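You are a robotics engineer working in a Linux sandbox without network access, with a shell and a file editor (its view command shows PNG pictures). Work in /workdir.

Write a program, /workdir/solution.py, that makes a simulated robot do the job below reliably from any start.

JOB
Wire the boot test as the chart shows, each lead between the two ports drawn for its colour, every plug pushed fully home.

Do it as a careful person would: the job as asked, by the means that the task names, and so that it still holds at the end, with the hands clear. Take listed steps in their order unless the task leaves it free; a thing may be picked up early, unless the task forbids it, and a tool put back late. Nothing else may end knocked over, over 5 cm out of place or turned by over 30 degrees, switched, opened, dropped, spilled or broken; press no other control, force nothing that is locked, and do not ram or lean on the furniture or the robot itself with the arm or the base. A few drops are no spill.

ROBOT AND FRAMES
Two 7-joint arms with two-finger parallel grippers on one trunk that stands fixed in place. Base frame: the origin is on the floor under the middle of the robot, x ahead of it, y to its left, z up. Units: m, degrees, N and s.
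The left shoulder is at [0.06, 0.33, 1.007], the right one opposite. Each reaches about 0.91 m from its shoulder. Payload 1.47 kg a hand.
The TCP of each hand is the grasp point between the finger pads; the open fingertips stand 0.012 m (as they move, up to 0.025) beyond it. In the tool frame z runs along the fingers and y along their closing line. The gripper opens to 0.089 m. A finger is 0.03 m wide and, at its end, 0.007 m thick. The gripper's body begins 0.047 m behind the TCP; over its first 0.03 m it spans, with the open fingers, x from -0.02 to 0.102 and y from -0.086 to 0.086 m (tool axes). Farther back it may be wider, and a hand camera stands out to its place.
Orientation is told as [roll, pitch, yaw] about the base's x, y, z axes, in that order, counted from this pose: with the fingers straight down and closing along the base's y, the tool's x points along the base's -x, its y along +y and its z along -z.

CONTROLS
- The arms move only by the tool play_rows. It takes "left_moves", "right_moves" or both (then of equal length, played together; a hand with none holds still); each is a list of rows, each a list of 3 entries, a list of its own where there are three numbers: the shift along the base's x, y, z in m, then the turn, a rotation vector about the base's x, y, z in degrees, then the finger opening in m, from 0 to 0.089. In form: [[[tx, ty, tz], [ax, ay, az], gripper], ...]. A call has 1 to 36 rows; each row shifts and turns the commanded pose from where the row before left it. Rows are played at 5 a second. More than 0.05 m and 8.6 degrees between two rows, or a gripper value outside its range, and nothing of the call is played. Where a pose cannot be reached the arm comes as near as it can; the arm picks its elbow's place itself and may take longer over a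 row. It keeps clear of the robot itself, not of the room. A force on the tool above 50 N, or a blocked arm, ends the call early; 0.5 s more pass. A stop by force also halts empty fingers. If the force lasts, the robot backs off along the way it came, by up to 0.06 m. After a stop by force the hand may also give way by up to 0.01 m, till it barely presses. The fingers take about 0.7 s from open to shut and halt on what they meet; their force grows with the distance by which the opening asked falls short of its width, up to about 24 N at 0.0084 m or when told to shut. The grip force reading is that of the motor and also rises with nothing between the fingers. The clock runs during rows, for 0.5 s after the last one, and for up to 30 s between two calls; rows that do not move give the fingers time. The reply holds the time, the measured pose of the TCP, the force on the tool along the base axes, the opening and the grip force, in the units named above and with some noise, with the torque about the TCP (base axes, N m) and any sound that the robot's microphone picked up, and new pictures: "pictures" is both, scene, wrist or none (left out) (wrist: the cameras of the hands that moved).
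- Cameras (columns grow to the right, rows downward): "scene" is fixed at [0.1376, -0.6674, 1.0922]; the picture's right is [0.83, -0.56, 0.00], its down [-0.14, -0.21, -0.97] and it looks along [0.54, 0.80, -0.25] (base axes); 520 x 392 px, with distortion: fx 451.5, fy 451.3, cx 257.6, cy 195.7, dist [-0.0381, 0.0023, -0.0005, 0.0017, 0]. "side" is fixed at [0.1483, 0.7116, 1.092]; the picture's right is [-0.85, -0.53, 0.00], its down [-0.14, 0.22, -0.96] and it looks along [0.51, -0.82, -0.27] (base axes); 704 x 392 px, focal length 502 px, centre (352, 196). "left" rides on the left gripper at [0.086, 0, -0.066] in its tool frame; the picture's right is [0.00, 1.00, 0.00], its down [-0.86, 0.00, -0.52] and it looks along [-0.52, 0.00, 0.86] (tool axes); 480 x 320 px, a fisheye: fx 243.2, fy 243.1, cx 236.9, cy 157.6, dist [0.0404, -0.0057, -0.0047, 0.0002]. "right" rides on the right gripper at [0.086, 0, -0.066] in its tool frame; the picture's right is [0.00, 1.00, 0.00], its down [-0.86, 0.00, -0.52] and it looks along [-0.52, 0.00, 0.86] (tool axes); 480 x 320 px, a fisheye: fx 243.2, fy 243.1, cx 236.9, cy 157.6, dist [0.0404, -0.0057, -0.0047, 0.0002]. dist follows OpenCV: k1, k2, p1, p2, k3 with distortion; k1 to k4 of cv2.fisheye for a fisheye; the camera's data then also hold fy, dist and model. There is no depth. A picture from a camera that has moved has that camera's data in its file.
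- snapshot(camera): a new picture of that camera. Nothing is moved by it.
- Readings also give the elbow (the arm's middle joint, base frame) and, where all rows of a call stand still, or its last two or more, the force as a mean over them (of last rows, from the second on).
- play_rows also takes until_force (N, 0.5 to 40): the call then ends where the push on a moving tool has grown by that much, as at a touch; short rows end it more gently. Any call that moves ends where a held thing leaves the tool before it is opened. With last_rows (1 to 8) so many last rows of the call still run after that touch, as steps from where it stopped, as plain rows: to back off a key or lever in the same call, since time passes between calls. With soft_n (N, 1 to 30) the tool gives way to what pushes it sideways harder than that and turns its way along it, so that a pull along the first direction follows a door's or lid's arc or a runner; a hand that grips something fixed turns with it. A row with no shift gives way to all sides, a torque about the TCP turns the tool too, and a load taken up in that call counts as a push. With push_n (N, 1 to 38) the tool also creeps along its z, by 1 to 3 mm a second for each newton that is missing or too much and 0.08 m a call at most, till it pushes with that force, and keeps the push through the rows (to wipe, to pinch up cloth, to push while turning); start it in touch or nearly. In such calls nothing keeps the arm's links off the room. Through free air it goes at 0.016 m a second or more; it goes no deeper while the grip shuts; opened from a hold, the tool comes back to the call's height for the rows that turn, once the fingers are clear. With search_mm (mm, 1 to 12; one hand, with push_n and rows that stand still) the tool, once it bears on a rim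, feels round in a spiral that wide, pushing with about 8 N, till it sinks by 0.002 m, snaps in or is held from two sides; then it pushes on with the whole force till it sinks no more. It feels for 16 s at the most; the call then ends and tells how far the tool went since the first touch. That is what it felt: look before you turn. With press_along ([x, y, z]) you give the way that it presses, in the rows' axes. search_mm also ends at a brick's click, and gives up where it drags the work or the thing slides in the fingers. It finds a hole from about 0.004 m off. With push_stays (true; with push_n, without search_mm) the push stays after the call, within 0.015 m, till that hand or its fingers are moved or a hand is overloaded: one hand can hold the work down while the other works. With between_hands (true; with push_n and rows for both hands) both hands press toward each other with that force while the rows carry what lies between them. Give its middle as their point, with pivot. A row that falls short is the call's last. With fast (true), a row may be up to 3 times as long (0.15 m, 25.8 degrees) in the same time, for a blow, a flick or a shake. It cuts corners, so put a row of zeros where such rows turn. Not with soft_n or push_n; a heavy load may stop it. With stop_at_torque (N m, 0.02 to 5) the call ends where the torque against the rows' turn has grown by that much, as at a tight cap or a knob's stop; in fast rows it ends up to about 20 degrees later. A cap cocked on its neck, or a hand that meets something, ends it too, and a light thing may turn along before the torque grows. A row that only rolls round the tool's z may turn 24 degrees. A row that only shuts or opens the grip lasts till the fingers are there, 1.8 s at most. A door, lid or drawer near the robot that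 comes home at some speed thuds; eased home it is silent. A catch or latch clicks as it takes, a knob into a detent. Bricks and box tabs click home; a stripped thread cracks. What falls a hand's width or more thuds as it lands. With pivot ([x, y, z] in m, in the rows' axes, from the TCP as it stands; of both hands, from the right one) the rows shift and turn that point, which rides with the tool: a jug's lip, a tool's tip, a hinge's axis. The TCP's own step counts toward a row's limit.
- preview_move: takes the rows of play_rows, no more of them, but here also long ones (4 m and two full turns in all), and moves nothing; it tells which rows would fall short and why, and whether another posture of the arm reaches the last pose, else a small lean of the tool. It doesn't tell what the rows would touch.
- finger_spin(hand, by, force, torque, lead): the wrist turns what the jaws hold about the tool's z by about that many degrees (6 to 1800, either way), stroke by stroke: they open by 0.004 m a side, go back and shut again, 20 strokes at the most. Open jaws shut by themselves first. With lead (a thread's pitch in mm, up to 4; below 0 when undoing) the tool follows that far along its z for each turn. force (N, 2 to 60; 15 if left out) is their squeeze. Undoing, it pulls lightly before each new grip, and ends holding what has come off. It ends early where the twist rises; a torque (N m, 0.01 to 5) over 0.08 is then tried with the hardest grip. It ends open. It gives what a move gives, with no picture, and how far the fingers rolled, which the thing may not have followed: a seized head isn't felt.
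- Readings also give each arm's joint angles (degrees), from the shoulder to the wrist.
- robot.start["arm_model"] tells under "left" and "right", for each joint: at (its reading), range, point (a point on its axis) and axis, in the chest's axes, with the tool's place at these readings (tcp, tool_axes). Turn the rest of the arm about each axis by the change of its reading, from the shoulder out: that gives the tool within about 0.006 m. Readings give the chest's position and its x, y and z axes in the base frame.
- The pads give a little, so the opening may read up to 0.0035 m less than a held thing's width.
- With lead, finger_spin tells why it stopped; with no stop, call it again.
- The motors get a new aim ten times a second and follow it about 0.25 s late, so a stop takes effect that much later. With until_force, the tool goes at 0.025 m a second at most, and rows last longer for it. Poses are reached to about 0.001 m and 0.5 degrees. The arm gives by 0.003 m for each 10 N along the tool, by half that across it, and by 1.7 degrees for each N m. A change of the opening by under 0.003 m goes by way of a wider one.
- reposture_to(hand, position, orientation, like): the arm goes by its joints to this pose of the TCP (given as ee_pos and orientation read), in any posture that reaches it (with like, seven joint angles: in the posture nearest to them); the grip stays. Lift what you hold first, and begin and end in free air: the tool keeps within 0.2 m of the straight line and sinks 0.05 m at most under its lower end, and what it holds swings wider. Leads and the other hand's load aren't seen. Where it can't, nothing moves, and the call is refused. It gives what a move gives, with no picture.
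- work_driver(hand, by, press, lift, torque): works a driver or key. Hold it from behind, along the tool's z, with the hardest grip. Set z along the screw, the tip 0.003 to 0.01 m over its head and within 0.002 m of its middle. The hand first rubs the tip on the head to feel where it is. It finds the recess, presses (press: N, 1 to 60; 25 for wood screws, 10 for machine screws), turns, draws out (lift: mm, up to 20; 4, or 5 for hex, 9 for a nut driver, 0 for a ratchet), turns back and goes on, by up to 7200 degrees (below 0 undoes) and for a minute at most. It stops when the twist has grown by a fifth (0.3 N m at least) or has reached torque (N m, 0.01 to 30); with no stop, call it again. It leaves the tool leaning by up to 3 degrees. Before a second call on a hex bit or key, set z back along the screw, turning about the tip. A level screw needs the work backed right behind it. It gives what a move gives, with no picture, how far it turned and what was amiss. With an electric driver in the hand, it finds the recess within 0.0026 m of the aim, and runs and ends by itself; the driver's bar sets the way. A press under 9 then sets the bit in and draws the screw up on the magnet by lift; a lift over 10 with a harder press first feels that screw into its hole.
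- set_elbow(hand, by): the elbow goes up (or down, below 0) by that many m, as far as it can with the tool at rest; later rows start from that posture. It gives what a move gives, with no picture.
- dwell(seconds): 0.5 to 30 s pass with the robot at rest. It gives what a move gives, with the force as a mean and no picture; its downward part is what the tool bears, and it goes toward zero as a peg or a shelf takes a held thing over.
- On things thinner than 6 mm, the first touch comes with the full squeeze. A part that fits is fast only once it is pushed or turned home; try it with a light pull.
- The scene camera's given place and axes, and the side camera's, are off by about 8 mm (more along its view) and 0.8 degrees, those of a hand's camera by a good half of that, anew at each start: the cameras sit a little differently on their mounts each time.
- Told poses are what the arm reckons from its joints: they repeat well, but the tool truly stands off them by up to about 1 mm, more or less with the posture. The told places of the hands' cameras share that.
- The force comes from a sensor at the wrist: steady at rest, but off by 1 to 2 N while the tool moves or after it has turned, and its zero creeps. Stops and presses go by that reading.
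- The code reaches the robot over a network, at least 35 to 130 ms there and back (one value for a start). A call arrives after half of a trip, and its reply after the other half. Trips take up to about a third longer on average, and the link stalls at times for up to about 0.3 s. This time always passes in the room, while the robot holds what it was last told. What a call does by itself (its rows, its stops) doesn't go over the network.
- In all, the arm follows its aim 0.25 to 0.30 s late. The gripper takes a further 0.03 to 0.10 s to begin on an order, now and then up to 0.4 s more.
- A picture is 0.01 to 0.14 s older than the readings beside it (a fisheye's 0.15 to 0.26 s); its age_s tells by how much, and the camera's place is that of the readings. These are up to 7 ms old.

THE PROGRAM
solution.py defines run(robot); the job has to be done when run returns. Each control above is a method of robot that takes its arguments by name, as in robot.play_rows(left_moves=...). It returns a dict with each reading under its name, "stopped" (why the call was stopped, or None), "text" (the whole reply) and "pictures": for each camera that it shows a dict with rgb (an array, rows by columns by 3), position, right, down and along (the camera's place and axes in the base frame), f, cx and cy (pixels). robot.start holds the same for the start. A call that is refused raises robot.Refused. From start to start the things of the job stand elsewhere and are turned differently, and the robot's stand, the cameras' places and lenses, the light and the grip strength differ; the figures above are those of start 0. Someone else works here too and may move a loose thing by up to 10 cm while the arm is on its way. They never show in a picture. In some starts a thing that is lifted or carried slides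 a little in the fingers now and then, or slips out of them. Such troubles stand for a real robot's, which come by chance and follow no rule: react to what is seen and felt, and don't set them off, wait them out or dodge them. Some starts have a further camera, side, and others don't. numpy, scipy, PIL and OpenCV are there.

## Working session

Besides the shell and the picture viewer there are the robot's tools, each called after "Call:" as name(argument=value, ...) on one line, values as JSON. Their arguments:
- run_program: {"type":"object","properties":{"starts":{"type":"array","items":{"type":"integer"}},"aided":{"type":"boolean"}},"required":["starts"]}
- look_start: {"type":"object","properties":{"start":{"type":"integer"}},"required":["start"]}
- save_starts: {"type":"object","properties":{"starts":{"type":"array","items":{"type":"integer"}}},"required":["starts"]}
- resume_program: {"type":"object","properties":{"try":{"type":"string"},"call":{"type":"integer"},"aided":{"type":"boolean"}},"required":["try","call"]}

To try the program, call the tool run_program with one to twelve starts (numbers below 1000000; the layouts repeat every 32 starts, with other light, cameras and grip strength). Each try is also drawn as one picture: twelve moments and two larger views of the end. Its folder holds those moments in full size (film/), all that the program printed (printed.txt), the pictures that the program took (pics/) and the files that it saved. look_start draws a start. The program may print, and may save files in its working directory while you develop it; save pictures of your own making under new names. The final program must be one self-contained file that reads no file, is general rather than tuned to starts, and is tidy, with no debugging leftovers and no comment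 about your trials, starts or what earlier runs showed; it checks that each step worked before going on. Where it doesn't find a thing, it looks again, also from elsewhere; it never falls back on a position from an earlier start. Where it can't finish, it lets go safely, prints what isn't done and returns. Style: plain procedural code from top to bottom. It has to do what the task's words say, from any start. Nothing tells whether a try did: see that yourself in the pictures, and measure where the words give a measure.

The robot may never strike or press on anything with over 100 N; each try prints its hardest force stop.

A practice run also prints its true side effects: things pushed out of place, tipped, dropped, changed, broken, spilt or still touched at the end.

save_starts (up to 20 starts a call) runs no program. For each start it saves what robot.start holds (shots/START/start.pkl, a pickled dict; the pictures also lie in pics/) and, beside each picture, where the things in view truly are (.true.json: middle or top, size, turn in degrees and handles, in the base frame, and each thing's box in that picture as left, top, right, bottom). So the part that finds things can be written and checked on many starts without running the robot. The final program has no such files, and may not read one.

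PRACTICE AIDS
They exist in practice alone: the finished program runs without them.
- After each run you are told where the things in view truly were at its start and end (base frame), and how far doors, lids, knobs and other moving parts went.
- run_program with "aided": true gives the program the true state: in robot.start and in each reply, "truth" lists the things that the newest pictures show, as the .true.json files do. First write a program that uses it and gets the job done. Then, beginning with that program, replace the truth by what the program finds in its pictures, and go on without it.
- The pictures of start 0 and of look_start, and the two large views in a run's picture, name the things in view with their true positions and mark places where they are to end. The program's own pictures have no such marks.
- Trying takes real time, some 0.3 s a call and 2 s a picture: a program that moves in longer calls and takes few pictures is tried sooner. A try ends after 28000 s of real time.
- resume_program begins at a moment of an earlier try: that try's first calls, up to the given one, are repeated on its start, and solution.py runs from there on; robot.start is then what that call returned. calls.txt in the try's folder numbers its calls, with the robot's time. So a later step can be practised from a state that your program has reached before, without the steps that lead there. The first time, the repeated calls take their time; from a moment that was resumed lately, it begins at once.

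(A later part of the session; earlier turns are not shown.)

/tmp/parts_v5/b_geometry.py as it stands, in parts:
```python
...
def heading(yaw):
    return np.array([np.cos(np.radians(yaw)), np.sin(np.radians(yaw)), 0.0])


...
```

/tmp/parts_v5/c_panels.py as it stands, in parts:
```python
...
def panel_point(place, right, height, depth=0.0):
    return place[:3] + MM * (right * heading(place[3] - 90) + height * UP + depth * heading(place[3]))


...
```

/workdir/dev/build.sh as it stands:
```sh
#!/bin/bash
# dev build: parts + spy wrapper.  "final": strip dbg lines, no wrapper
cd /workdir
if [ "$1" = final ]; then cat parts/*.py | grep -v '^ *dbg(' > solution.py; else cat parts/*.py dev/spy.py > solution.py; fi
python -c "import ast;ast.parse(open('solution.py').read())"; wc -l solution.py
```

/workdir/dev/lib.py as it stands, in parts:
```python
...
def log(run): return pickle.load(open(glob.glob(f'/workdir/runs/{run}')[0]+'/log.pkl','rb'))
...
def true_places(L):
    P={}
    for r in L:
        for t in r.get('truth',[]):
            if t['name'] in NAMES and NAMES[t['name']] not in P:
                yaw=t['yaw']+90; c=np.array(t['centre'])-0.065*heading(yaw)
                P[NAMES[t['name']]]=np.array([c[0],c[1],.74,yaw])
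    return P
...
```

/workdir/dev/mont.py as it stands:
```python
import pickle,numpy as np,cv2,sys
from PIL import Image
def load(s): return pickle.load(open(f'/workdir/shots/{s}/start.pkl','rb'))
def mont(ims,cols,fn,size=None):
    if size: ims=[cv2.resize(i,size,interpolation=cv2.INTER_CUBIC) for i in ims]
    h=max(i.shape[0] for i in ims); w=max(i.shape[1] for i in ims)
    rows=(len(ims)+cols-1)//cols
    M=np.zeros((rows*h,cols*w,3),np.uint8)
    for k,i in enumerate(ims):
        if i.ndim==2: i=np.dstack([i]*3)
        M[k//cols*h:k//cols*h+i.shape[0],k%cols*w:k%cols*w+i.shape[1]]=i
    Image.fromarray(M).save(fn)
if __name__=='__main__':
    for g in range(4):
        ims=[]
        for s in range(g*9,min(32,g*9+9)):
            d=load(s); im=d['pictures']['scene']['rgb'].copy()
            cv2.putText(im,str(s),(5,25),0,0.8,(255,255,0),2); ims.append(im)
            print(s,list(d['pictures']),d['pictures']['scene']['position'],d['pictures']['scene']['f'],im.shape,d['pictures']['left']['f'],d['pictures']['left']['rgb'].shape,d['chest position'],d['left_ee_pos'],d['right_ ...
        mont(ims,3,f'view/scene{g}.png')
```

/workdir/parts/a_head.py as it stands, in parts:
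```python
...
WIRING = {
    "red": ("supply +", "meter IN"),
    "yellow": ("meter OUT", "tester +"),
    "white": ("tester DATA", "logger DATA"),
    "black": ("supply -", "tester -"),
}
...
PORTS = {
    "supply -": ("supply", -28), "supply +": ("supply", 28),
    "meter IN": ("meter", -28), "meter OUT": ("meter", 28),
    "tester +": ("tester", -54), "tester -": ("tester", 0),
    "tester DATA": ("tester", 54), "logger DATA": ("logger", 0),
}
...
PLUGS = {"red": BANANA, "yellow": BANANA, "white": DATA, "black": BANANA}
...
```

Call:
run_program(starts=[140,135,146,150,156,157,151,155,129,130,131,133])

```text
start 140: the program ran to its end; ended at 611 s after 282 calls; force stops 0; side effects: none; picture: runs/024_start140/film.png
truly, at the start (base frame, m): red lead middle [0.644, 0.052, 0.743]; red plug middle [0.633, 0.217, 0.746], turned 1.0 degrees; red plug middle [0.673, -0.111, 0.75], turned -165.0 degrees; yellow lead middle [0.672, -0.102, 0.742]; yellow plug middle [0.675, 0.064, 0.746], turned -1.0 degrees; yellow plug middle [0.668, -0.268, 0.746], turned 179.0 degrees; white lead middle [0.626, -0.04, 0.742]; white plug middle [0.607, 0.122, 0.744], turned 8.0 degrees; white plug middle [0.649, -0.2, 0.744], turned -169.0 degrees; black lead middle [0.574, -0.056, 0.742]; black plug middle [0.584, 0.189, 0.746], turned -2.0 degrees; black plug middle [0.564, -0.302, 0.746], turned 178.0 degrees; boot logger middle [0.765, -0.231, 0.788], turned -90.0 degrees; address label middle [0.73, -0.385, 0.815], turned -90.0 degrees; board tester middle [0.765, -0.091, 0.782], turned -90.0 degrees; power supply middle [0.765, 0.195, 0.795], turned -90.0 degrees
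truly, at the end (base frame, m): red lead middle [0.598, 0.132, 0.769]; red plug middle [0.693, 0.167, 0.782], turned -90.0 degrees; red plug middle [0.691, 0.09, 0.782], turned -90.0 degrees; yellow lead middle [0.599, -0.006, 0.77]; yellow plug middle [0.692, 0.034, 0.782], turned -90.0 degrees; yellow plug middle [0.693, -0.037, 0.782], turned -90.0 degrees; white lead middle [0.599, -0.187, 0.772]; white plug middle [0.689, -0.145, 0.783], turned -91.0 degrees; white plug middle [0.689, -0.231, 0.782], turned -90.0 degrees; black lead middle [0.588, 0.062, 0.759]; black plug middle [0.692, 0.223, 0.782], turned -90.0 degrees; black plug middle [0.693, -0.091, 0.782], turned -90.0 degrees; address label middle [0.73, -0.385, 0.815], turned -90.0 degrees; power supply middle [0.765, 0.195, 0.795], turned -90.0 degrees; boot logger middle [0.765, -0.231, 0.788], turned -90.0 degrees; current meter middle [0.765, 0.062, 0.788], turned -90.0 degrees
truly, parts that move: brown mailer left inner wall turns from 90 (shut) to 0 (open) degrees: -0 at the start, -0 to -0 on the way, -0 at the end; brown mailer left wall top turns from 90 (shut) to 0 (open) degrees: -0 at the start, -0 to -0 on the way, -0 at the end; brown mailer left outer wall turns from 90 (shut) to 0 (open) degrees: -0 at the start, -0 to -0 on the way, -0 at the end; brown mailer left front ear turns from 90 (shut) to 0 (open) degrees: -0 at the start, -0 to -0 on the way, -0 at the end
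All eight plugs are home.

start 135: the program ran to its end; ended at 683 s after 325 calls; force stops 0; side effects: none; picture: runs/024_start135/film.png
truly, at the start (base frame, m): red lead middle [0.626, -0.048, 0.742]; red plug middle [0.592, 0.114, 0.746], turned 12.0 degrees; red plug middle [0.661, -0.21, 0.746], turned -168.0 degrees; yellow lead middle [0.575, -0.273, 0.742]; yellow plug middle [0.536, -0.112, 0.746], turned 13.0 degrees; yellow plug middle [0.614, -0.435, 0.746], turned -166.0 degrees; white lead middle [0.561, -0.195, 0.744]; white plug middle [0.565, -0.034, 0.744], turned 4.0 degrees; white plug middle [0.531, -0.354, 0.744], turned 165.0 degrees; black lead middle [0.546, -0.114, 0.744]; black plug middle [0.631, 0.117, 0.746], turned -14.0 degrees; black plug middle [0.51, -0.36, 0.746], turned 166.0 degrees; power supply middle [0.765, 0.095, 0.795], turned -90.0 degrees; current meter middle [0.765, -0.038, 0.788], turned -90.0 degrees; back rest middle [0.725, 0.325, 0.79], turned -90.0 degrees
truly, at the end (base frame, m): red lead middle [0.599, 0.03, 0.77]; red plug middle [0.693, 0.067, 0.782], turned -90.0 degrees; red plug middle [0.693, -0.01, 0.782], turned -90.0 degrees; yellow lead middle [0.599, -0.108, 0.77]; yellow plug middle [0.692, -0.066, 0.782], turned -90.0 degrees; yellow plug middle [0.693, -0.137, 0.782], turned -90.0 degrees; white lead middle [0.602, -0.297, 0.764]; white plug middle [0.689, -0.245, 0.782], turned -91.0 degrees; white plug middle [0.689, -0.331, 0.782], turned -90.0 degrees; black lead middle [0.586, -0.032, 0.76]; black plug middle [0.692, 0.123, 0.782], turned -90.0 degrees; black plug middle [0.693, -0.191, 0.782], turned -90.0 degrees; address label middle [0.73, -0.485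, 0.815], turned -90.0 degrees; power supply middle [0.765, 0.095, 0.795], turned -90.0 degrees; boot logger middle [0.765, -0.331, 0.788], turned -90.0 degrees; current meter middle [0.765, -0.038, 0.788], turned -90.0 degrees
truly, parts that move: brown mailer left inner wall turns from 90 (shut) to 0 (open) degrees: -0 at the start, -0 to -0 on the way, -0 at the end; brown mailer left wall top turns from 90 (shut) to 0 (open) degrees: -0 at the start, -0 to -0 on the way, -0 at the end; brown mailer left outer wall turns from 90 (shut) to 0 (open) degrees: -0 at the start, -0 to -0 on the way, -0 at the end; brown mailer left front ear turns from 90 (shut) to 0 (open) degrees: -0 at the start, -0 to -0 on the way, -0 at the end
All eight plugs are home.

start 146: the program ran to its end; ended at 460 s after 221 calls; force stops 0; side effects: none; picture: runs/024_start146/film.png
truly, at the start (base frame, m): red lead middle [0.656, -0.08, 0.742]; red plug middle [0.668, 0.086, 0.746], turned -4.0 degrees; red plug middle [0.643, -0.245, 0.746], turned 176.0 degrees; yellow lead middle [0.577, -0.261, 0.742]; yellow plug middle [0.592, -0.096, 0.746], turned -2.0 degrees; yellow plug middle [0.56, -0.426, 0.746], turned 175.0 degrees; white lead middle [0.581, -0.068, 0.749]; white plug middle [0.56, 0.092, 0.744], turned 12.0 degrees; white plug middle [0.562, -0.226, 0.745], turned 164.0 degrees; black lead middle [0.564, -0.109, 0.742]; black plug middle [0.603, 0.132, 0.746], turned -8.0 degrees; black plug middle [0.527, -0.351, 0.746], turned 171.0 degrees; power supply middle [0.765, 0.095, 0.795], turned -90.0 degrees; back rest middle [0.725, 0.325, 0.79], turned -90.0 degrees; current meter middle [0.765, -0.038, 0.788], turned -90.0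 degrees; address label middle [0.73, -0.485, 0.815], turned -90.0 degrees
truly, at the end (base frame, m): red lead middle [0.599, 0.031, 0.77]; red plug middle [0.693, 0.067, 0.782], turned -90.0 degrees; red plug middle [0.693, -0.01, 0.782], turned -90.0 degrees; yellow lead middle [0.606, -0.122, 0.767]; yellow plug middle [0.692, -0.066, 0.782], turned -90.0 degrees; yellow plug middle [0.693, -0.137, 0.782], turned -90.0 degrees; white lead middle [0.602, -0.299, 0.762]; white plug middle [0.688, -0.245, 0.782], turned -90.0 degrees; white plug middle [0.689, -0.331, 0.782], turned -90.0 degrees; black lead middle [0.591, -0.05, 0.757]; black plug middle [0.693, 0.123, 0.782], turned -90.0 degrees; black plug middle [0.693, -0.191, 0.782], turned -90.0 degrees; address label middle [0.73, -0.485, 0.815], turned -90.0 degrees; power supply middle [0.765, 0.095, 0.795], turned -90.0 degrees; boot logger middle [0.765, -0.331, 0.788], turned -90.0 degrees; current meter middle [0.765, -0.038, 0.788], turned -90.0 degrees
truly, parts that move: brown mailer left inner wall turns from 90 (shut) to 0 (open) degrees: -0 at the start, -0 to -0 on the way, -0 at the end; brown mailer left wall top turns from 90 (shut) to 0 (open) degrees: -0 at the start, -0 to -0 on the way, -0 at the end; brown mailer left outer wall turns from 90 (shut) to 0 (open) degrees: -0 at the start, -0 to -0 on the way, -0 at the end
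All eight plugs are home.

start 150: the program ran to its end; ended at 539 s after 264 calls; force stops 0; side effects: none; picture: runs/024_start150/film.png
truly, at the start (base frame, m): red lead middle [0.612, 0.087, 0.742]; red plug middle [0.613, 0.253, 0.746], turned 0.0 degrees; red plug middle [0.611, -0.079, 0.746], turned 180.0 degrees; yellow lead middle [0.578, -0.018, 0.742]; yellow plug middle [0.575, 0.148, 0.746], turned 1.0 degrees; yellow plug middle [0.581, -0.184, 0.746], turned -179.0 degrees; white lead middle [0.533, 0.055, 0.742]; white plug middle [0.534, 0.218, 0.744], turned 0.0 degrees; white plug middle [0.533, -0.107, 0.744], turned -180.0 degrees; black lead middle [0.501, -0.08, 0.742]; black plug middle [0.466, 0.164, 0.746], turned 9.0 degrees; black plug middle [0.54, -0.324, 0.746], turned -171.0 degrees; boot logger middle [0.696, -0.198, 0.788], turned -105.0 degrees; address label middle [0.68, -0.335, 0.815], turned -90.0 degrees; power supply middle [0.715, 0.245, 0.795], turned -90.0 degrees; current meter middle [0.715, 0.112, 0.788], turned -90.0 degrees
truly, at the end (base frame, m): red lead middle [0.549, 0.183, 0.769]; red plug middle [0.643, 0.217, 0.782], turned -90.0 degrees; red plug middle [0.642, 0.14, 0.782], turned -90.0 degrees; yellow lead middle [0.55, 0.042, 0.764]; yellow plug middle [0.643, 0.084, 0.782], turned -90.0 degrees; yellow plug middle [0.643, 0.013, 0.782], turned -90.0 degrees; white lead middle [0.545, -0.126, 0.77]; white plug middle [0.639, -0.095, 0.782], turned -93.0 degrees; white plug middle [0.631, -0.181, 0.782], turned -104.0 degrees; black lead middle [0.536, 0.12, 0.761]; black plug middle [0.643, 0.273, 0.782], turned -90.0 degrees; black plug middle [0.642, -0.041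, 0.782], turned -90.0 degrees; boot logger middle [0.706, -0.2, 0.788], turned -105.0 degrees; address label middle [0.68, -0.335, 0.815], turned -90.0 degrees; power supply middle [0.715, 0.245, 0.795], turned -90.0 degrees; current meter middle [0.715, 0.112, 0.788], turned -90.0 degrees
truly, parts that move: brown mailer left inner wall turns from 90 (shut) to 0 (open) degrees: -0 at the start, -0 to -0 on the way, -0 at the end; brown mailer left wall top turns from 90 (shut) to 0 (open) degrees: -0 at the start, -0 to -0 on the way, -0 at the end; brown mailer left outer wall turns from 90 (shut) to 0 (open) degrees: -0 at the start, -0 to -0 on the way, -0 at the end; brown mailer left front ear turns from 90 (shut) to 0 (open) degrees: -0 at the start, -0 to -0 on the way, -0 at the end
All eight plugs are home.

start 156: the program ran to its end; ended at 703 s after 336 calls; force stops 0; side effects: none; picture: runs/024_start156/film.png
truly, at the start (base frame, m): red lead middle [0.565, 0.099, 0.742]; red plug middle [0.572, 0.265, 0.746], turned -2.0 degrees; red plug middle [0.559, -0.067, 0.746], turned 178.0 degrees; yellow lead middle [0.499, 0.062, 0.744]; yellow plug middle [0.479, 0.227, 0.746], turned 5.0 degrees; yellow plug middle [0.513, -0.103, 0.746], turned -178.0 degrees; white lead middle [0.45, -0.054, 0.744]; white plug middle [0.446, 0.108, 0.744], turned 2.0 degrees; white plug middle [0.467, -0.215, 0.745], turned -170.0 degrees; black lead middle [0.468, -0.067, 0.742]; black plug middle [0.524, 0.159, 0.746], turned -4.0 degrees; black plug middle [0.43, -0.306, 0.746], turned 171.0 degrees; current meter middle [0.665, 0.112, 0.788], turned -90.0 degrees; power supply middle [0.665, 0.245, 0.795], turned -90.0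 degrees; board tester middle [0.665, -0.041, 0.782], turned -90.0 degrees; boot logger middle [0.665, -0.181, 0.788], turned -90.0 degrees
truly, at the end (base frame, m): red lead middle [0.499, 0.182, 0.77]; red plug middle [0.592, 0.217, 0.782], turned -90.0 degrees; red plug middle [0.593, 0.14, 0.782], turned -90.0 degrees; yellow lead middle [0.499, 0.043, 0.77]; yellow plug middle [0.592, 0.084, 0.782], turned -90.0 degrees; yellow plug middle [0.593, 0.013, 0.782], turned -90.0 degrees; white lead middle [0.498, -0.136, 0.772]; white plug middle [0.589, -0.095, 0.782], turned -91.0 degrees; white plug middle [0.588, -0.181, 0.782], turned -90.0 degrees; black lead middle [0.488, 0.113, 0.76]; black plug middle [0.592, 0.273, 0.782], turned -90.0 degrees; black plug middle [0.593, -0.041, 0.782], turned -90.0 degrees; address label middle [0.63, -0.335, 0.815], turned -90.0 degrees; power supply middle [0.665, 0.245, 0.795], turned -90.0 degrees; boot logger middle [0.665, -0.181, 0.788], turned -90.0 degrees; current meter middle [0.665, 0.112, 0.788], turned -90.0 degrees
truly, parts that move: brown mailer left inner wall turns from 90 (shut) to 0 (open) degrees: -0 at the start, -0 to -0 on the way, -0 at the end; brown mailer left wall top turns from 90 (shut) to 0 (open) degrees: -0 at the start, -0 to -0 on the way, -0 at the end
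All eight plugs are home.

start 157: the program ran to its end; ended at 504 s after 238 calls; force stops 0; side effects: none; picture: runs/024_start157/film.png
truly, at the start (base frame, m): red lead middle [0.549, 0.022, 0.742]; red plug middle [0.526, 0.186, 0.746], turned 8.0 degrees; red plug middle [0.572, -0.143, 0.746], turned -172.0 degrees; yellow lead middle [0.48, -0.069, 0.742]; yellow plug middle [0.475, 0.097, 0.746], turned 2.0 degrees; yellow plug middle [0.486, -0.235, 0.746], turned -178.0 degrees; white lead middle [0.438, -0.205, 0.742]; white plug middle [0.424, -0.043, 0.744], turned 5.0 degrees; white plug middle [0.451, -0.367, 0.744], turned -175.0 degrees; black lead middle [0.515, -0.174, 0.742]; black plug middle [0.53, 0.071, 0.746], turned -4.0 degrees; black plug middle [0.5, -0.42, 0.746], turned 176.0 degrees; address label middle [0.63, -0.435, 0.815], turned -90.0 degrees; boot logger middle [0.662, -0.291, 0.788], turned -92.0 degrees; label feeder middle [0.676, -0.435, 0.777], turned -90.0 degrees; board tester middle [0.665, -0.141, 0.782], turned -90.0 degrees
truly, at the end (base frame, m): red lead middle [0.499, 0.08, 0.77]; red plug middle [0.593, 0.117, 0.782], turned -90.0 degrees; red plug middle [0.593, 0.04, 0.782], turned -90.0 degrees; yellow lead middle [0.498, -0.057, 0.77]; yellow plug middle [0.592, -0.016, 0.782], turned -90.0 degrees; yellow plug middle [0.592, -0.087, 0.782], turned -90.0 degrees; white lead middle [0.497, -0.239, 0.772]; white plug middle [0.589, -0.195, 0.782], turned -90.0 degrees; white plug middle [0.585, -0.289, 0.782], turned -91.0 degrees; black lead middle [0.488, 0.012, 0.759]; black plug middle [0.592, 0.173, 0.782], turned -90.0 degrees; black plug middle [0.593, -0.141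, 0.782], turned -90.0 degrees; address label middle [0.63, -0.435, 0.815], turned -90.0 degrees; boot logger middle [0.662, -0.291, 0.788], turned -92.0 degrees; power supply middle [0.665, 0.145, 0.795], turned -90.0 degrees; current meter middle [0.665, 0.012, 0.788], turned -90.0 degrees
truly, parts that move: brown mailer left inner wall turns from 90 (shut) to 0 (open) degrees: -0 at the start, -0 to -0 on the way, -0 at the end; brown mailer left wall top turns from 90 (shut) to 0 (open) degrees: -0 at the start, -0 to -0 on the way, -0 at the end; brown mailer left front ear turns from 90 (shut) to 0 (open) degrees: -0 at the start, -0 to -0 on the way, -0 at the end
All eight plugs are home.

start 151: the program ran to its end; ended at 519 s after 246 calls; force stops 0; side effects: none; picture: runs/024_start151/film.png
truly, at the start (base frame, m): red lead middle [0.609, 0.183, 0.742]; red plug middle [0.601, 0.349, 0.746], turned 3.0 degrees; red plug middle [0.619, 0.017, 0.746], turned -177.0 degrees; yellow lead middle [0.595, 0.018, 0.743]; yellow plug middle [0.632, 0.18, 0.746], turned -17.0 degrees; yellow plug middle [0.568, -0.146, 0.746], turned 171.0 degrees; white lead middle [0.524, -0.066, 0.742]; white plug middle [0.528, 0.096, 0.744], turned -2.0 degrees; white plug middle [0.519, -0.229, 0.744], turned 178.0 degrees; black lead middle [0.513, 0.065, 0.742]; black plug middle [0.564, 0.305, 0.746], turned -12.0 degrees; black plug middle [0.463, -0.176, 0.746], turned 168.0 degrees; power supply middle [0.713, 0.307, 0.795], turned -87.0 degrees; address label middle [0.68, -0.285, 0.815], turned -90.0 degrees; current meter middle [0.715, 0.162, 0.788], turned -90.0 degrees; back rest middle [0.675, 0.525, 0.79], turned -90.0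 degrees
truly, at the end (base frame, m): red lead middle [0.548, 0.235, 0.77]; red plug middle [0.642, 0.276, 0.782], turned -87.0 degrees; red plug middle [0.643, 0.19, 0.782], turned -90.0 degrees; yellow lead middle [0.549, 0.093, 0.77]; yellow plug middle [0.643, 0.134, 0.782], turned -90.0 degrees; yellow plug middle [0.642, 0.063, 0.782], turned -90.0 degrees; white lead middle [0.548, -0.086, 0.771]; white plug middle [0.638, -0.045, 0.782], turned -91.0 degrees; white plug middle [0.639, -0.131, 0.782], turned -90.0 degrees; black lead middle [0.539, 0.165, 0.759]; black plug middle [0.639, 0.332, 0.782], turned -87.0 degrees; black plug middle [0.642, 0.009, 0.782], turned -90.0 degrees; address label middle [0.68, -0.285, 0.815], turned -90.0 degrees; boot logger middle [0.715, -0.131, 0.788], turned -90.0 degrees; power supply middle [0.713, 0.307, 0.795], turned -87.0 degrees; current meter middle [0.715, 0.162, 0.788], turned -90.0 degrees
truly, parts that move: brown mailer left inner wall turns from 90 (shut) to 0 (open) degrees: -0 at the start, -0 to -0 on the way, -0 at the end; brown mailer left wall top turns from 90 (shut) to 0 (open) degrees: -0 at the start, -0 to -0 on the way, -0 at the end; brown mailer left front ear turns from 90 (shut) to 0 (open) degrees: -0 at the start, -0 to -0 on the way, -0 at the end; brown mailer left outer wall turns from 90 (shut) to 0 (open) degrees: -0 at the start, -0 to -0 on the way, -0 at the end
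All eight plugs are home.

start 155: the program ran to its end; ended at 464 s after 228 calls; force stops 0; side effects: none; picture: runs/024_start155/film.png
truly, at the start (base frame, m): red lead middle [0.545, 0.136, 0.742]; red plug middle [0.526, 0.301, 0.746], turned 7.0 degrees; red plug middle [0.564, -0.028, 0.746], turned -173.0 degrees; yellow lead middle [0.531, -0.002, 0.742]; yellow plug middle [0.525, 0.164, 0.746], turned 2.0 degrees; yellow plug middle [0.536, -0.168, 0.746], turned -178.0 degrees; white lead middle [0.443, -0.033, 0.744]; white plug middle [0.424, 0.129, 0.744], turned 6.0 degrees; white plug middle [0.471, -0.193, 0.745], turned -167.0 degrees; black lead middle [0.471, -0.016, 0.742]; black plug middle [0.504, 0.226, 0.746], turned -9.0 degrees; black plug middle [0.434, -0.257, 0.746], turned 174.0 degrees; power supply middle [0.665, 0.295, 0.795], turned -90.0 degrees; current meter middle [0.665, 0.162, 0.788], turned -90.0 degrees; address label middle [0.63, -0.285, 0.815], turned -90.0 degrees; boot logger middle [0.665, -0.131, 0.788], turned -90.0 degrees
truly, at the end (base frame, m): red lead middle [0.498, 0.231, 0.771]; red plug middle [0.592, 0.267, 0.782], turned -90.0 degrees; red plug middle [0.592, 0.19, 0.782], turned -90.0 degrees; yellow lead middle [0.498, 0.092, 0.77]; yellow plug middle [0.592, 0.134, 0.782], turned -90.0 degrees; yellow plug middle [0.592, 0.063, 0.782], turned -90.0 degrees; white lead middle [0.499, -0.087, 0.772]; white plug middle [0.589, -0.045, 0.782], turned -90.0 degrees; white plug middle [0.589, -0.131, 0.782], turned -90.0 degrees; black lead middle [0.487, 0.162, 0.759]; black plug middle [0.592, 0.323, 0.782], turned -90.0 degrees; black plug middle [0.592, 0.009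, 0.782], turned -90.0 degrees; address label middle [0.63, -0.285, 0.815], turned -90.0 degrees; power supply middle [0.665, 0.295, 0.795], turned -90.0 degrees; boot logger middle [0.665, -0.131, 0.788], turned -90.0 degrees; current meter middle [0.665, 0.162, 0.788], turned -90.0 degrees
truly, parts that move: brown mailer left inner wall turns from 90 (shut) to 0 (open) degrees: -0 at the start, -0 to -0 on the way, -0 at the end; brown mailer left wall top turns from 90 (shut) to 0 (open) degrees: -0 at the start, -0 to -0 on the way, -0 at the end
All eight plugs are home.

start 129: the program ran to its end; ended at 487 s after 230 calls; force stops 0; side effects: none; picture: runs/024_start129/film.png
truly, at the start (base frame, m): red lead middle [0.55, 0.002, 0.742]; red plug middle [0.567, 0.167, 0.746], turned -6.0 degrees; red plug middle [0.533, -0.163, 0.746], turned 174.0 degrees; yellow lead middle [0.463, -0.21, 0.744]; yellow plug middle [0.492, -0.047, 0.746], turned -8.0 degrees; yellow plug middle [0.443, -0.374, 0.746], turned 178.0 degrees; white lead middle [0.467, -0.183, 0.742]; white plug middle [0.431, -0.025, 0.744], turned 9.0 degrees; white plug middle [0.506, -0.34, 0.744], turned -170.0 degrees; black lead middle [0.414, -0.084, 0.742]; black plug middle [0.447, 0.16, 0.746], turned -8.0 degrees; black plug middle [0.38, -0.328, 0.746], turned 172.0 degrees; current meter middle [0.665, 0.012, 0.788], turned -90.0 degrees; power supply middle [0.665, 0.145, 0.795], turned -90.0 degrees; address label middle [0.63, -0.435, 0.815], turned -90.0 degrees; boot logger middle [0.665, -0.281, 0.788], turned -90.0 degrees
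truly, at the end (base frame, m): red lead middle [0.498, 0.081, 0.769]; red plug middle [0.593, 0.117, 0.782], turned -90.0 degrees; red plug middle [0.592, 0.04, 0.782], turned -90.0 degrees; yellow lead middle [0.499, -0.057, 0.769]; yellow plug middle [0.593, -0.016, 0.782], turned -90.0 degrees; yellow plug middle [0.592, -0.087, 0.782], turned -90.0 degrees; white lead middle [0.498, -0.236, 0.771]; white plug middle [0.588, -0.195, 0.782], turned -91.0 degrees; white plug middle [0.588, -0.281, 0.782], turned -91.0 degrees; black lead middle [0.488, 0.013, 0.759]; black plug middle [0.593, 0.173, 0.782], turned -90.0 degrees; black plug middle [0.593, -0.141, 0.782], turned -90.0 degrees; address label middle [0.63, -0.435, 0.815], turned -90.0 degrees; power supply middle [0.665, 0.145, 0.795], turned -90.0 degrees; boot logger middle [0.665, -0.281, 0.788], turned -90.0 degrees; current meter middle [0.665, 0.012, 0.788], turned -90.0 degrees
truly, parts that move: brown mailer left inner wall turns from 90 (shut) to 0 (open) degrees: -0 at the start, -0 to -0 on the way, -0 at the end; brown mailer left wall top turns from 90 (shut) to 0 (open) degrees: -0 at the start, -0 to -0 on the way, -0 at the end
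All eight plugs are home.

start 130: the program ran to its end; ended at 475 s after 228 calls; force stops 0; side effects: none; picture: runs/024_start130/film.png
truly, at the start (base frame, m): red lead middle [0.643, 0.094, 0.742]; red plug middle [0.611, 0.257, 0.746], turned 11.0 degrees; red plug middle [0.674, -0.069, 0.746], turned -169.0 degrees; yellow lead middle [0.619, -0.017, 0.742]; yellow plug middle [0.611, 0.148, 0.746], turned 3.0 degrees; yellow plug middle [0.627, -0.183, 0.746], turned -177.0 degrees; white lead middle [0.544, -0.089, 0.742]; white plug middle [0.549, 0.073, 0.744], turned -2.0 degrees; white plug middle [0.539, -0.252, 0.744], turned 178.0 degrees; black lead middle [0.542, -0.052, 0.743]; black plug middle [0.542, 0.193, 0.746], turned 4.0 degrees; black plug middle [0.576, -0.297, 0.746], turned -176.0 degrees; power supply middle [0.75, 0.255, 0.795], turned -86.0 degrees
truly, at the end (base frame, m): red lead middle [0.592, 0.177, 0.77]; red plug middle [0.68, 0.221, 0.782], turned -86.0 degrees; red plug middle [0.693, 0.14, 0.782], turned -90.0 degrees; yellow lead middle [0.599, 0.043, 0.77]; yellow plug middle [0.693, 0.084, 0.782], turned -90.0 degrees; yellow plug middle [0.693, 0.013, 0.782], turned -90.0 degrees; white lead middle [0.599, -0.136, 0.771]; white plug middle [0.689, -0.095, 0.782], turned -91.0 degrees; white plug middle [0.689, -0.181, 0.782], turned -90.0 degrees; black lead middle [0.579, 0.113, 0.759]; black plug middle [0.676, 0.277, 0.782], turned -85.0 degrees; black plug middle [0.693, -0.041, 0.782], turned -90.0 degrees; power supply middle [0.75, 0.255, 0.795], turned -86.0 degrees; address label middle [0.73, -0.335, 0.815], turned -90.0 degrees; boot logger middle [0.765, -0.181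, 0.788], turned -90.0 degrees; current meter middle [0.765, 0.112, 0.788], turned -90.0 degrees
truly, parts that move: brown mailer left inner wall turns from 90 (shut) to 0 (open) degrees: -0 at the start, -0 to -0 on the way, -0 at the end; brown mailer left wall top turns from 90 (shut) to 0 (open) degrees: -0 at the start, -0 to -0 on the way, -0 at the end
All eight plugs are home.

start 131: the program ran to its end; ended at 472 s after 220 calls; force stops 0; side effects: none; picture: runs/024_start131/film.png
truly, at the start (base frame, m): red lead middle [0.599, 0.077, 0.742]; red plug middle [0.656, 0.232, 0.746], turned -15.0 degrees; red plug middle [0.534, -0.075, 0.746], turned 159.0 degrees; yellow lead middle [0.617, 0.107, 0.744]; yellow plug middle [0.618, 0.272, 0.746], turned -2.0 degrees; yellow plug middle [0.613, -0.059, 0.746], turned 177.0 degrees; white lead middle [0.565, 0.025, 0.744]; white plug middle [0.578, 0.187, 0.744], turned -5.0 degrees; white plug middle [0.55, -0.137, 0.744], turned 174.0 degrees; black lead middle [0.517, -0.001, 0.742]; black plug middle [0.493, 0.243, 0.746], turned 8.0 degrees; black plug middle [0.561, -0.244, 0.746], turned -172.0 degrees; power supply middle [0.765, 0.295, 0.795], turned -90.0 degrees; current meter middle [0.765, 0.162, 0.788], turned -90.0 degrees; back rest middle [0.725, 0.525, 0.79], turned -90.0 degrees; back rest middle [0.773, 0.525, 0.79], turned -90.0 degrees
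truly, at the end (base frame, m): red lead middle [0.601, 0.239, 0.765]; red plug middle [0.693, 0.267, 0.782], turned -90.0 degrees; red plug middle [0.693, 0.19, 0.782], turned -90.0 degrees; yellow lead middle [0.599, 0.094, 0.77]; yellow plug middle [0.693, 0.134, 0.782], turned -90.0 degrees; yellow plug middle [0.693, 0.063, 0.782], turned -90.0 degrees; white lead middle [0.583, -0.072, 0.771]; white plug middle [0.69, -0.045, 0.782], turned -90.0 degrees; white plug middle [0.652, -0.131, 0.782], turned -100.0 degrees; black lead middle [0.588, 0.163, 0.76]; black plug middle [0.693, 0.323, 0.782], turned -90.0 degrees; black plug middle [0.693, 0.009, 0.782], turned -90.0 degrees; boot logger middle [0.727, -0.145, 0.788], turned -100.0 degrees; address label middle [0.73, -0.285, 0.815], turned -90.0 degrees; power supply middle [0.765, 0.295, 0.795], turned -90.0 degrees; current meter middle [0.765, 0.162, 0.788], turned -90.0 degrees
truly, parts that move: brown mailer left inner wall turns from 90 (shut) to 0 (open) degrees: -0 at the start, -0 to -0 on the way, -0 at the end; brown mailer left front ear turns from 90 (shut) to 0 (open) degrees: -0 at the start, -0 to -0 on the way, -0 at the end; brown mailer left wall top turns from 90 (shut) to 0 (open) degrees: -0 at the start, -0 to -0 on the way, -0 at the end
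All eight plugs are home.

start 133: the program ran to its end; ended at 565 s after 266 calls; force stops 0; side effects: none; picture: runs/024_start133/film.png
truly, at the start (base frame, m): red lead middle [0.61, -0.02, 0.742]; red plug middle [0.626, 0.145, 0.746], turned -6.0 degrees; red plug middle [0.593, -0.185, 0.746], turned 174.0 degrees; yellow lead middle [0.573, -0.063, 0.743]; yellow plug middle [0.577, 0.102, 0.746], turned -3.0 degrees; yellow plug middle [0.537, -0.222, 0.746], turned 156.0 degrees; white lead middle [0.575, -0.231, 0.742]; white plug middle [0.523, -0.077, 0.744], turned 18.0 degrees; white plug middle [0.627, -0.385, 0.744], turned -161.0 degrees; black lead middle [0.451, -0.157, 0.742]; black plug middle [0.427, 0.087, 0.746], turned 6.0 degrees; black plug middle [0.475, -0.403, 0.746], turned -174.0 degrees; address label middle [0.68, -0.435, 0.815], turned -90.0 degrees; boot logger middle [0.715, -0.281, 0.788], turned -90.0 degrees; brown mailer left inner wall middle [0.547, -0.527, 0.741], turned to -0.0 degrees (shut 90.0, open 0.0); brown mailer left wall top middle [0.547, -0.559, 0.741], turned to -0.0 degrees (shut 90.0, open 0.0)
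truly, at the end (base frame, m): red lead middle [0.548, 0.081, 0.771]; red plug middle [0.642, 0.117, 0.782], turned -90.0 degrees; red plug middle [0.642, 0.04, 0.782], turned -90.0 degrees; yellow lead middle [0.548, -0.057, 0.77]; yellow plug middle [0.642, -0.016, 0.782], turned -90.0 degrees; yellow plug middle [0.642, -0.087, 0.782], turned -90.0 degrees; white lead middle [0.549, -0.24, 0.769]; white plug middle [0.639, -0.195, 0.782], turned -91.0 degrees; white plug middle [0.639, -0.281, 0.782], turned -89.0 degrees; black lead middle [0.538, 0.012, 0.759]; black plug middle [0.642, 0.173, 0.782], turned -90.0 degrees; black plug middle [0.643, -0.141, 0.782], turned -90.0 degrees; address label middle [0.68, -0.435, 0.815], turned -90.0 degrees; power supply middle [0.715, 0.145, 0.795], turned -90.0 degrees; boot logger middle [0.715, -0.281, 0.788], turned -90.0 degrees; current meter middle [0.715, 0.012, 0.788], turned -90.0 degrees
truly, parts that move: brown mailer left inner wall turns from 90 (shut) to 0 (open) degrees: -0 at the start, -0 to -0 on the way, -0 at the end; brown mailer left wall top turns from 90 (shut) to 0 (open) degrees: -0 at the start, -0 to -0 on the way, -0 at the end; brown mailer left outer wall turns from 90 (shut) to 0 (open) degrees: -0 at the start, -0 to -0 on the way, -0 at the end; brown mailer left front ear turns from 90 (shut) to 0 (open) degrees: -0 at the start, -0 to -0 on the way, -0 at the end
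All eight plugs are home.
```

```bash
cd /workdir; ls runs/024_start140 runs/024_start140/film | head -40; sed -n 1,6p runs/024_start140/calls.txt | cut -c1-400; grep -c snap runs/024_*/calls.txt; cat dev/spy.py; cat dev/lib.py
```

```text
runs/024_start140:
calls.txt
film
film.png
pics
printed.txt
solution.py

runs/024_start140/film:
00_0s.png
01_30s.png
02_61s.png
03_84s.png
04_113s.png
05_149s.png
06_206s.png
07_260s.png
08_323s.png
09_403s.png
10_502s.png
11_611s.png
1 1.2 s reposture_to
2 2.9 s reposture_to
3 4.5 s play_rows
4 8.7 s play_rows
5 18.0 s play_rows
6 21.1 s play_rows
runs/024_start129/calls.txt:0
runs/024_start130/calls.txt:0
runs/024_start131/calls.txt:0
runs/024_start133/calls.txt:0
runs/024_start135/calls.txt:0
runs/024_start140/calls.txt:0
runs/024_start146/calls.txt:0
runs/024_start150/calls.txt:0
runs/024_start151/calls.txt:0
runs/024_start155/calls.txt:0
runs/024_start156/calls.txt:0
runs/024_start157/calls.txt:0


# ---- dev wrapper
import pickle as _pk, traceback as _tb, time as _time
_run = run
_LOG = []
_J = {}
def dbg(*a):
    if a[0] == "JOB": _J['job'] = a[1]; return
    if a[0] == "INHAND":
        job, hand, h = _J['job'], a[1], a[2]
        r = [r for r in _LOG if 'n' in r][-1]
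        T = [t for t in r.get('truth') or [] if h and t['name'] == h['colour'] + ' plug']
        if not T: return
        p = pose_of(job, hand); e = p[:3] + tool_axes(*p[3:]) @ h['offset'] + heading(p[5]) * PLUGS[h['colour']]['pin'] / 2
        t = min(T, key=lambda t: np.linalg.norm(t['centre'] - e))
        a = ('inhand', hand, h['port'], p[3:].round(), ((t['centre'] - e) * 1000).round(1), t.get('yaw'), t.get('tilt'), r[hand + '_gripper_width'])
    _LOG.append(dict(note=" ".join(str(np.round(x, 4).tolist()) if isinstance(x, (np.ndarray, float)) else str(x) for x in a)))
class _Spy:
    def __init__(s, r):
        s._r = r; s.Refused = r.Refused; s.n = 0
        s.start = {k: v for k, v in r.start.items() if k != 'truth'}
        _LOG.append(dict(r.start, call='start', n=0))
    def __getattr__(s, name):
        def f(**kw):
            who = '/'.join(x.name for x in _tb.extract_stack()[:-1] if x.filename == __file__ and x.name not in ('run', 'play'))
            try:
                r = getattr(s._r, name)(**kw)
            except s.Refused as e:
                dbg('REFUSED', name, who, e); raise
            s.n += 1
            _LOG.append(dict(r, call=name, who=who, n=s.n, args={k: v for k, v in kw.items()}, state=_pk.loads(_pk.dumps({k: v for k, v in _J.get('job', {}).items() if k not in ('robot', 'reply')}))))
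            return {k: v for k, v in r.items() if k != 'truth'}
        return f
def run(robot):
    t = _time.process_time()
    try:
        _run(_Spy(robot))
    finally:
        for r in _LOG:
            if r.get('pictures'):
                r['pictures'] = {c: dict(p, rgb=cv2.imencode('.png', np.asarray(p['rgb'], np.uint8))[1]) for c, p in r['pictures'].items()}
        dbg('cpu', _time.process_time() - t)
        _pk.dump(_LOG, open('log.pkl', 'wb'))
import glob,sys,pickle,time
sys.path.insert(0,'/workdir/dev')
from mont import mont
exec(''.join(open(f).read() for f in sorted(glob.glob('/workdir/parts/*.py'))))
np.set_printoptions(precision=4,suppress=True,linewidth=170)
S5=[1,3,4,7,9,12,13,18,19,23,28,30]
def log(run): return pickle.load(open(glob.glob(f'/workdir/runs/{run}')[0]+'/log.pkl','rb'))
NAMES={'power supply':'supply','current meter':'meter','board tester':'tester','boot logger':'logger'}
def true_places(L):
    P={}
    for r in L:
        for t in r.get('truth',[]):
            if t['name'] in NAMES and NAMES[t['name']] not in P:
                yaw=t['yaw']+90; c=np.array(t['centre'])-0.065*heading(yaw)
                P[NAMES[t['name']]]=np.array([c[0],c[1],.74,yaw])
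    return P
def u8(a): return np.clip(a,0,255).astype(np.uint8)
def dbg(*a): print(*a)
def log2(run):
    L=log(run)
    for r in L:
        for p in (r.get('pictures') or {}).values():
            if p['rgb'].ndim<3: p['rgb']=cv2.imdecode(p['rgb'],1)
    return L
```

View /workdir/runs/024_start140/film.png

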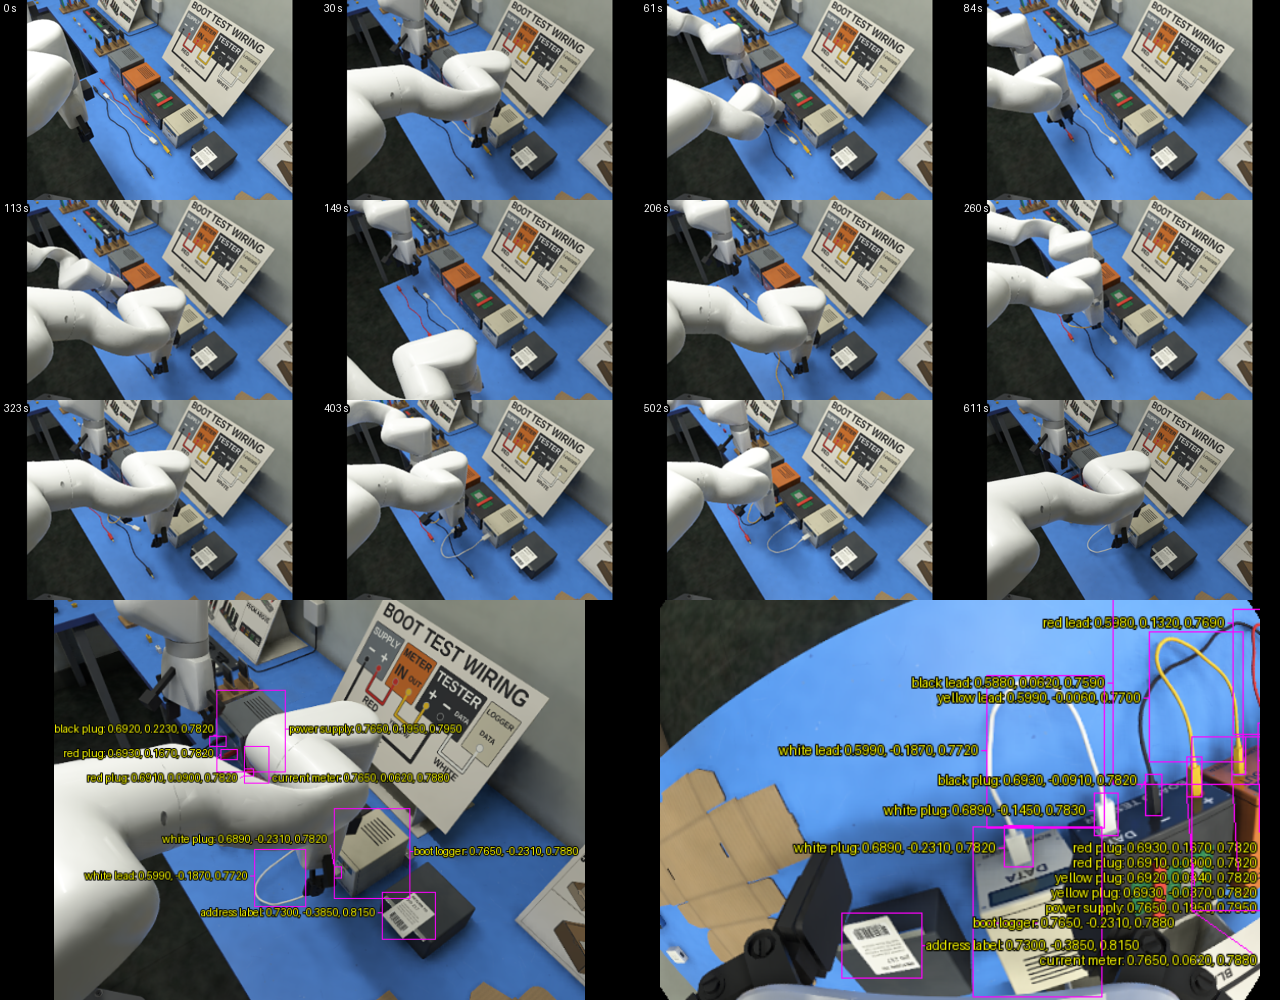

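```bash
cd /workdir/dev; cat > h1.py <<'P'
# h1.py RUNGLOB: final gaps of plugs (mm) from truth
from lib import *
import os,collections
S=collections.defaultdict(list)
for d in sorted(glob.glob('/workdir/runs/'+sys.argv[1])):
    if not os.path.exists(d+'/log.pkl'): continue
    L=[r for r in log(os.path.basename(d)) if r.get('truth')]
    T=[t for r in L[-2:] for t in r['truth']]
    P=true_places(L[::-1])
    for c,ports in WIRING.items():
        for port in ports:
            n,right=PORTS[port]
            if n not in P: continue
            e=panel_point(P[n],right,42,-(15-PLUGS[c]['pin']*500))
            C=[np.array(t['centre']) for t in T if t['name']==c+' plug']
            if not C: continue
            t=min(C,key=lambda t:np.linalg.norm(t-e)); g=(e-t)@heading(P[n][3])*1000
            if np.linalg.norm(t-e)<0.012: S[c=='white'].append((round(g,2),d[-11:],port))
print(T[0])
for k,v in S.items():
    print('white' if k else 'banana',len(v),np.percentile([x[0] for x in v],[0,10,50,90,98,100]).round(2)); print(sorted(v)[-6:])
P
python h1.py '01[678]*'
```

```text
{'name': 'red lead', 'centre': [0.59, 0.183, 0.769], 'corners': [[0.661, 0.14, 0.781], [0.644, 0.224, 0.782], [0.542, 0.212, 0.762], [0.555, 0.165, 0.759]], 'top_z': 0.782}
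banana 209 [-1.  0.  0.  1.  1.  1.]
[(np.float64(1.0), '018_start92', 'tester +'), (np.float64(1.0), '018_start92', 'tester -'), (np.float64(1.0), '018_start94', 'meter OUT'), (np.float64(1.0), '018_start95', 'meter OUT'), (np.float64(1.0), '018_start95', 'tester +'), (np.float64(1.0), '018_start96', 'meter IN')]
white 67 [-0.5  -0.47  0.5   1.5   1.51  1.78]
[(np.float64(1.5), '017_start85', 'tester DATA'), (np.float64(1.5), '018_start88', 'tester DATA'), (np.float64(1.5), '018_start94', 'tester DATA'), (np.float64(1.5), '018_start96', 'tester DATA'), (np.float64(1.52), '017_start85', 'logger DATA'), (np.float64(1.78), '017_start77', 'logger DATA')]
```

```bash
cd /workdir; dev/build.sh
```

```text
1423 solution.py
```

Call:
run_program(starts=[140,150], aided=true)

```text
start 140: the program ran to its end; ended at 612 s after 282 calls; force stops 0; side effects: none; picture: runs/025_start140/film.png
truly, at the start (base frame, m): red lead middle [0.644, 0.052, 0.743]; red plug middle [0.633, 0.217, 0.746], turned 1.0 degrees; red plug middle [0.673, -0.111, 0.75], turned -165.0 degrees; yellow lead middle [0.672, -0.102, 0.742]; yellow plug middle [0.675, 0.064, 0.746], turned -1.0 degrees; yellow plug middle [0.668, -0.268, 0.746], turned 179.0 degrees; white lead middle [0.626, -0.04, 0.742]; white plug middle [0.607, 0.122, 0.744], turned 8.0 degrees; white plug middle [0.649, -0.2, 0.744], turned -169.0 degrees; black lead middle [0.574, -0.056, 0.742]; black plug middle [0.584, 0.189, 0.746], turned -2.0 degrees; black plug middle [0.564, -0.302, 0.746], turned 178.0 degrees; boot logger middle [0.765, -0.231, 0.788], turned -90.0 degrees; address label middle [0.73, -0.385, 0.815], turned -90.0 degrees; board tester middle [0.765, -0.091,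 0.782], turned -90.0 degrees; power supply middle [0.765, 0.195, 0.795], turned -90.0 degrees
truly, at the end (base frame, m): red lead middle [0.599, 0.131, 0.77]; red plug middle [0.693, 0.167, 0.782], turned -90.0 degrees; red plug middle [0.693, 0.09, 0.782], turned -90.0 degrees; yellow lead middle [0.599, -0.007, 0.771]; yellow plug middle [0.693, 0.034, 0.782], turned -90.0 degrees; yellow plug middle [0.693, -0.037, 0.782], turned -90.0 degrees; white lead middle [0.598, -0.188, 0.773]; white plug middle [0.689, -0.145, 0.783], turned -90.0 degrees; white plug middle [0.688, -0.231, 0.782], turned -89.0 degrees; black lead middle [0.588, 0.063, 0.759]; black plug middle [0.692, 0.223, 0.782], turned -90.0 degrees; black plug middle [0.693, -0.091, 0.782], turned -90.0 degrees; address label middle [0.73, -0.385, 0.815], turned -90.0 degrees; power supply middle [0.765, 0.195, 0.795], turned -90.0 degrees; boot logger middle [0.765, -0.231, 0.788], turned -90.0 degrees; current meter middle [0.765, 0.062, 0.788], turned -90.0 degrees
truly, parts that move: brown mailer left inner wall turns from 90 (shut) to 0 (open) degrees: -0 at the start, -0 to -0 on the way, -0 at the end; brown mailer left wall top turns from 90 (shut) to 0 (open) degrees: -0 at the start, -0 to -0 on the way, -0 at the end; brown mailer left outer wall turns from 90 (shut) to 0 (open) degrees: -0 at the start, -0 to -0 on the way, -0 at the end; brown mailer left front ear turns from 90 (shut) to 0 (open) degrees: -0 at the start, -0 to -0 on the way, -0 at the end
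All eight plugs are home.

start 150: the program ran to its end; ended at 517 s after 243 calls; force stops 0; side effects: none; picture: runs/025_start150/film.png
truly, at the start (base frame, m): red lead middle [0.612, 0.087, 0.742]; red plug middle [0.613, 0.253, 0.746], turned 0.0 degrees; red plug middle [0.611, -0.079, 0.746], turned 180.0 degrees; yellow lead middle [0.578, -0.018, 0.742]; yellow plug middle [0.575, 0.148, 0.746], turned 1.0 degrees; yellow plug middle [0.581, -0.184, 0.746], turned -179.0 degrees; white lead middle [0.533, 0.055, 0.742]; white plug middle [0.534, 0.218, 0.744], turned 0.0 degrees; white plug middle [0.533, -0.107, 0.744], turned -180.0 degrees; black lead middle [0.501, -0.08, 0.742]; black plug middle [0.466, 0.164, 0.746], turned 9.0 degrees; black plug middle [0.54, -0.324, 0.746], turned -171.0 degrees; boot logger middle [0.696, -0.198, 0.788], turned -105.0 degrees; address label middle [0.68, -0.335, 0.815], turned -90.0 degrees; power supply middle [0.715, 0.245, 0.795], turned -90.0 degrees; current meter middle [0.715, 0.112, 0.788], turned -90.0 degrees
truly, at the end (base frame, m): red lead middle [0.549, 0.183, 0.769]; red plug middle [0.643, 0.217, 0.782], turned -90.0 degrees; red plug middle [0.643, 0.14, 0.782], turned -91.0 degrees; yellow lead middle [0.548, 0.042, 0.769]; yellow plug middle [0.642, 0.084, 0.782], turned -90.0 degrees; yellow plug middle [0.642, 0.013, 0.782], turned -90.0 degrees; white lead middle [0.545, -0.127, 0.772]; white plug middle [0.638, -0.095, 0.782], turned -93.0 degrees; white plug middle [0.632, -0.181, 0.782], turned -104.0 degrees; black lead middle [0.538, 0.112, 0.759]; black plug middle [0.642, 0.273, 0.782], turned -90.0 degrees; black plug middle [0.642, -0.041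, 0.782], turned -90.0 degrees; boot logger middle [0.706, -0.2, 0.788], turned -104.0 degrees; address label middle [0.68, -0.335, 0.815], turned -90.0 degrees; power supply middle [0.715, 0.245, 0.795], turned -90.0 degrees; current meter middle [0.715, 0.112, 0.788], turned -90.0 degrees
truly, parts that move: brown mailer left inner wall turns from 90 (shut) to 0 (open) degrees: -0 at the start, -0 to -0 on the way, -0 at the end; brown mailer left wall top turns from 90 (shut) to 0 (open) degrees: -0 at the start, -0 to -0 on the way, -0 at the end; brown mailer left outer wall turns from 90 (shut) to 0 (open) degrees: -0 at the start, -0 to -0 on the way, -0 at the end; brown mailer left front ear turns from 90 (shut) to 0 (open) degrees: -0 at the start, -0 to -0 on the way, -0 at the end
All eight plugs are home.
```

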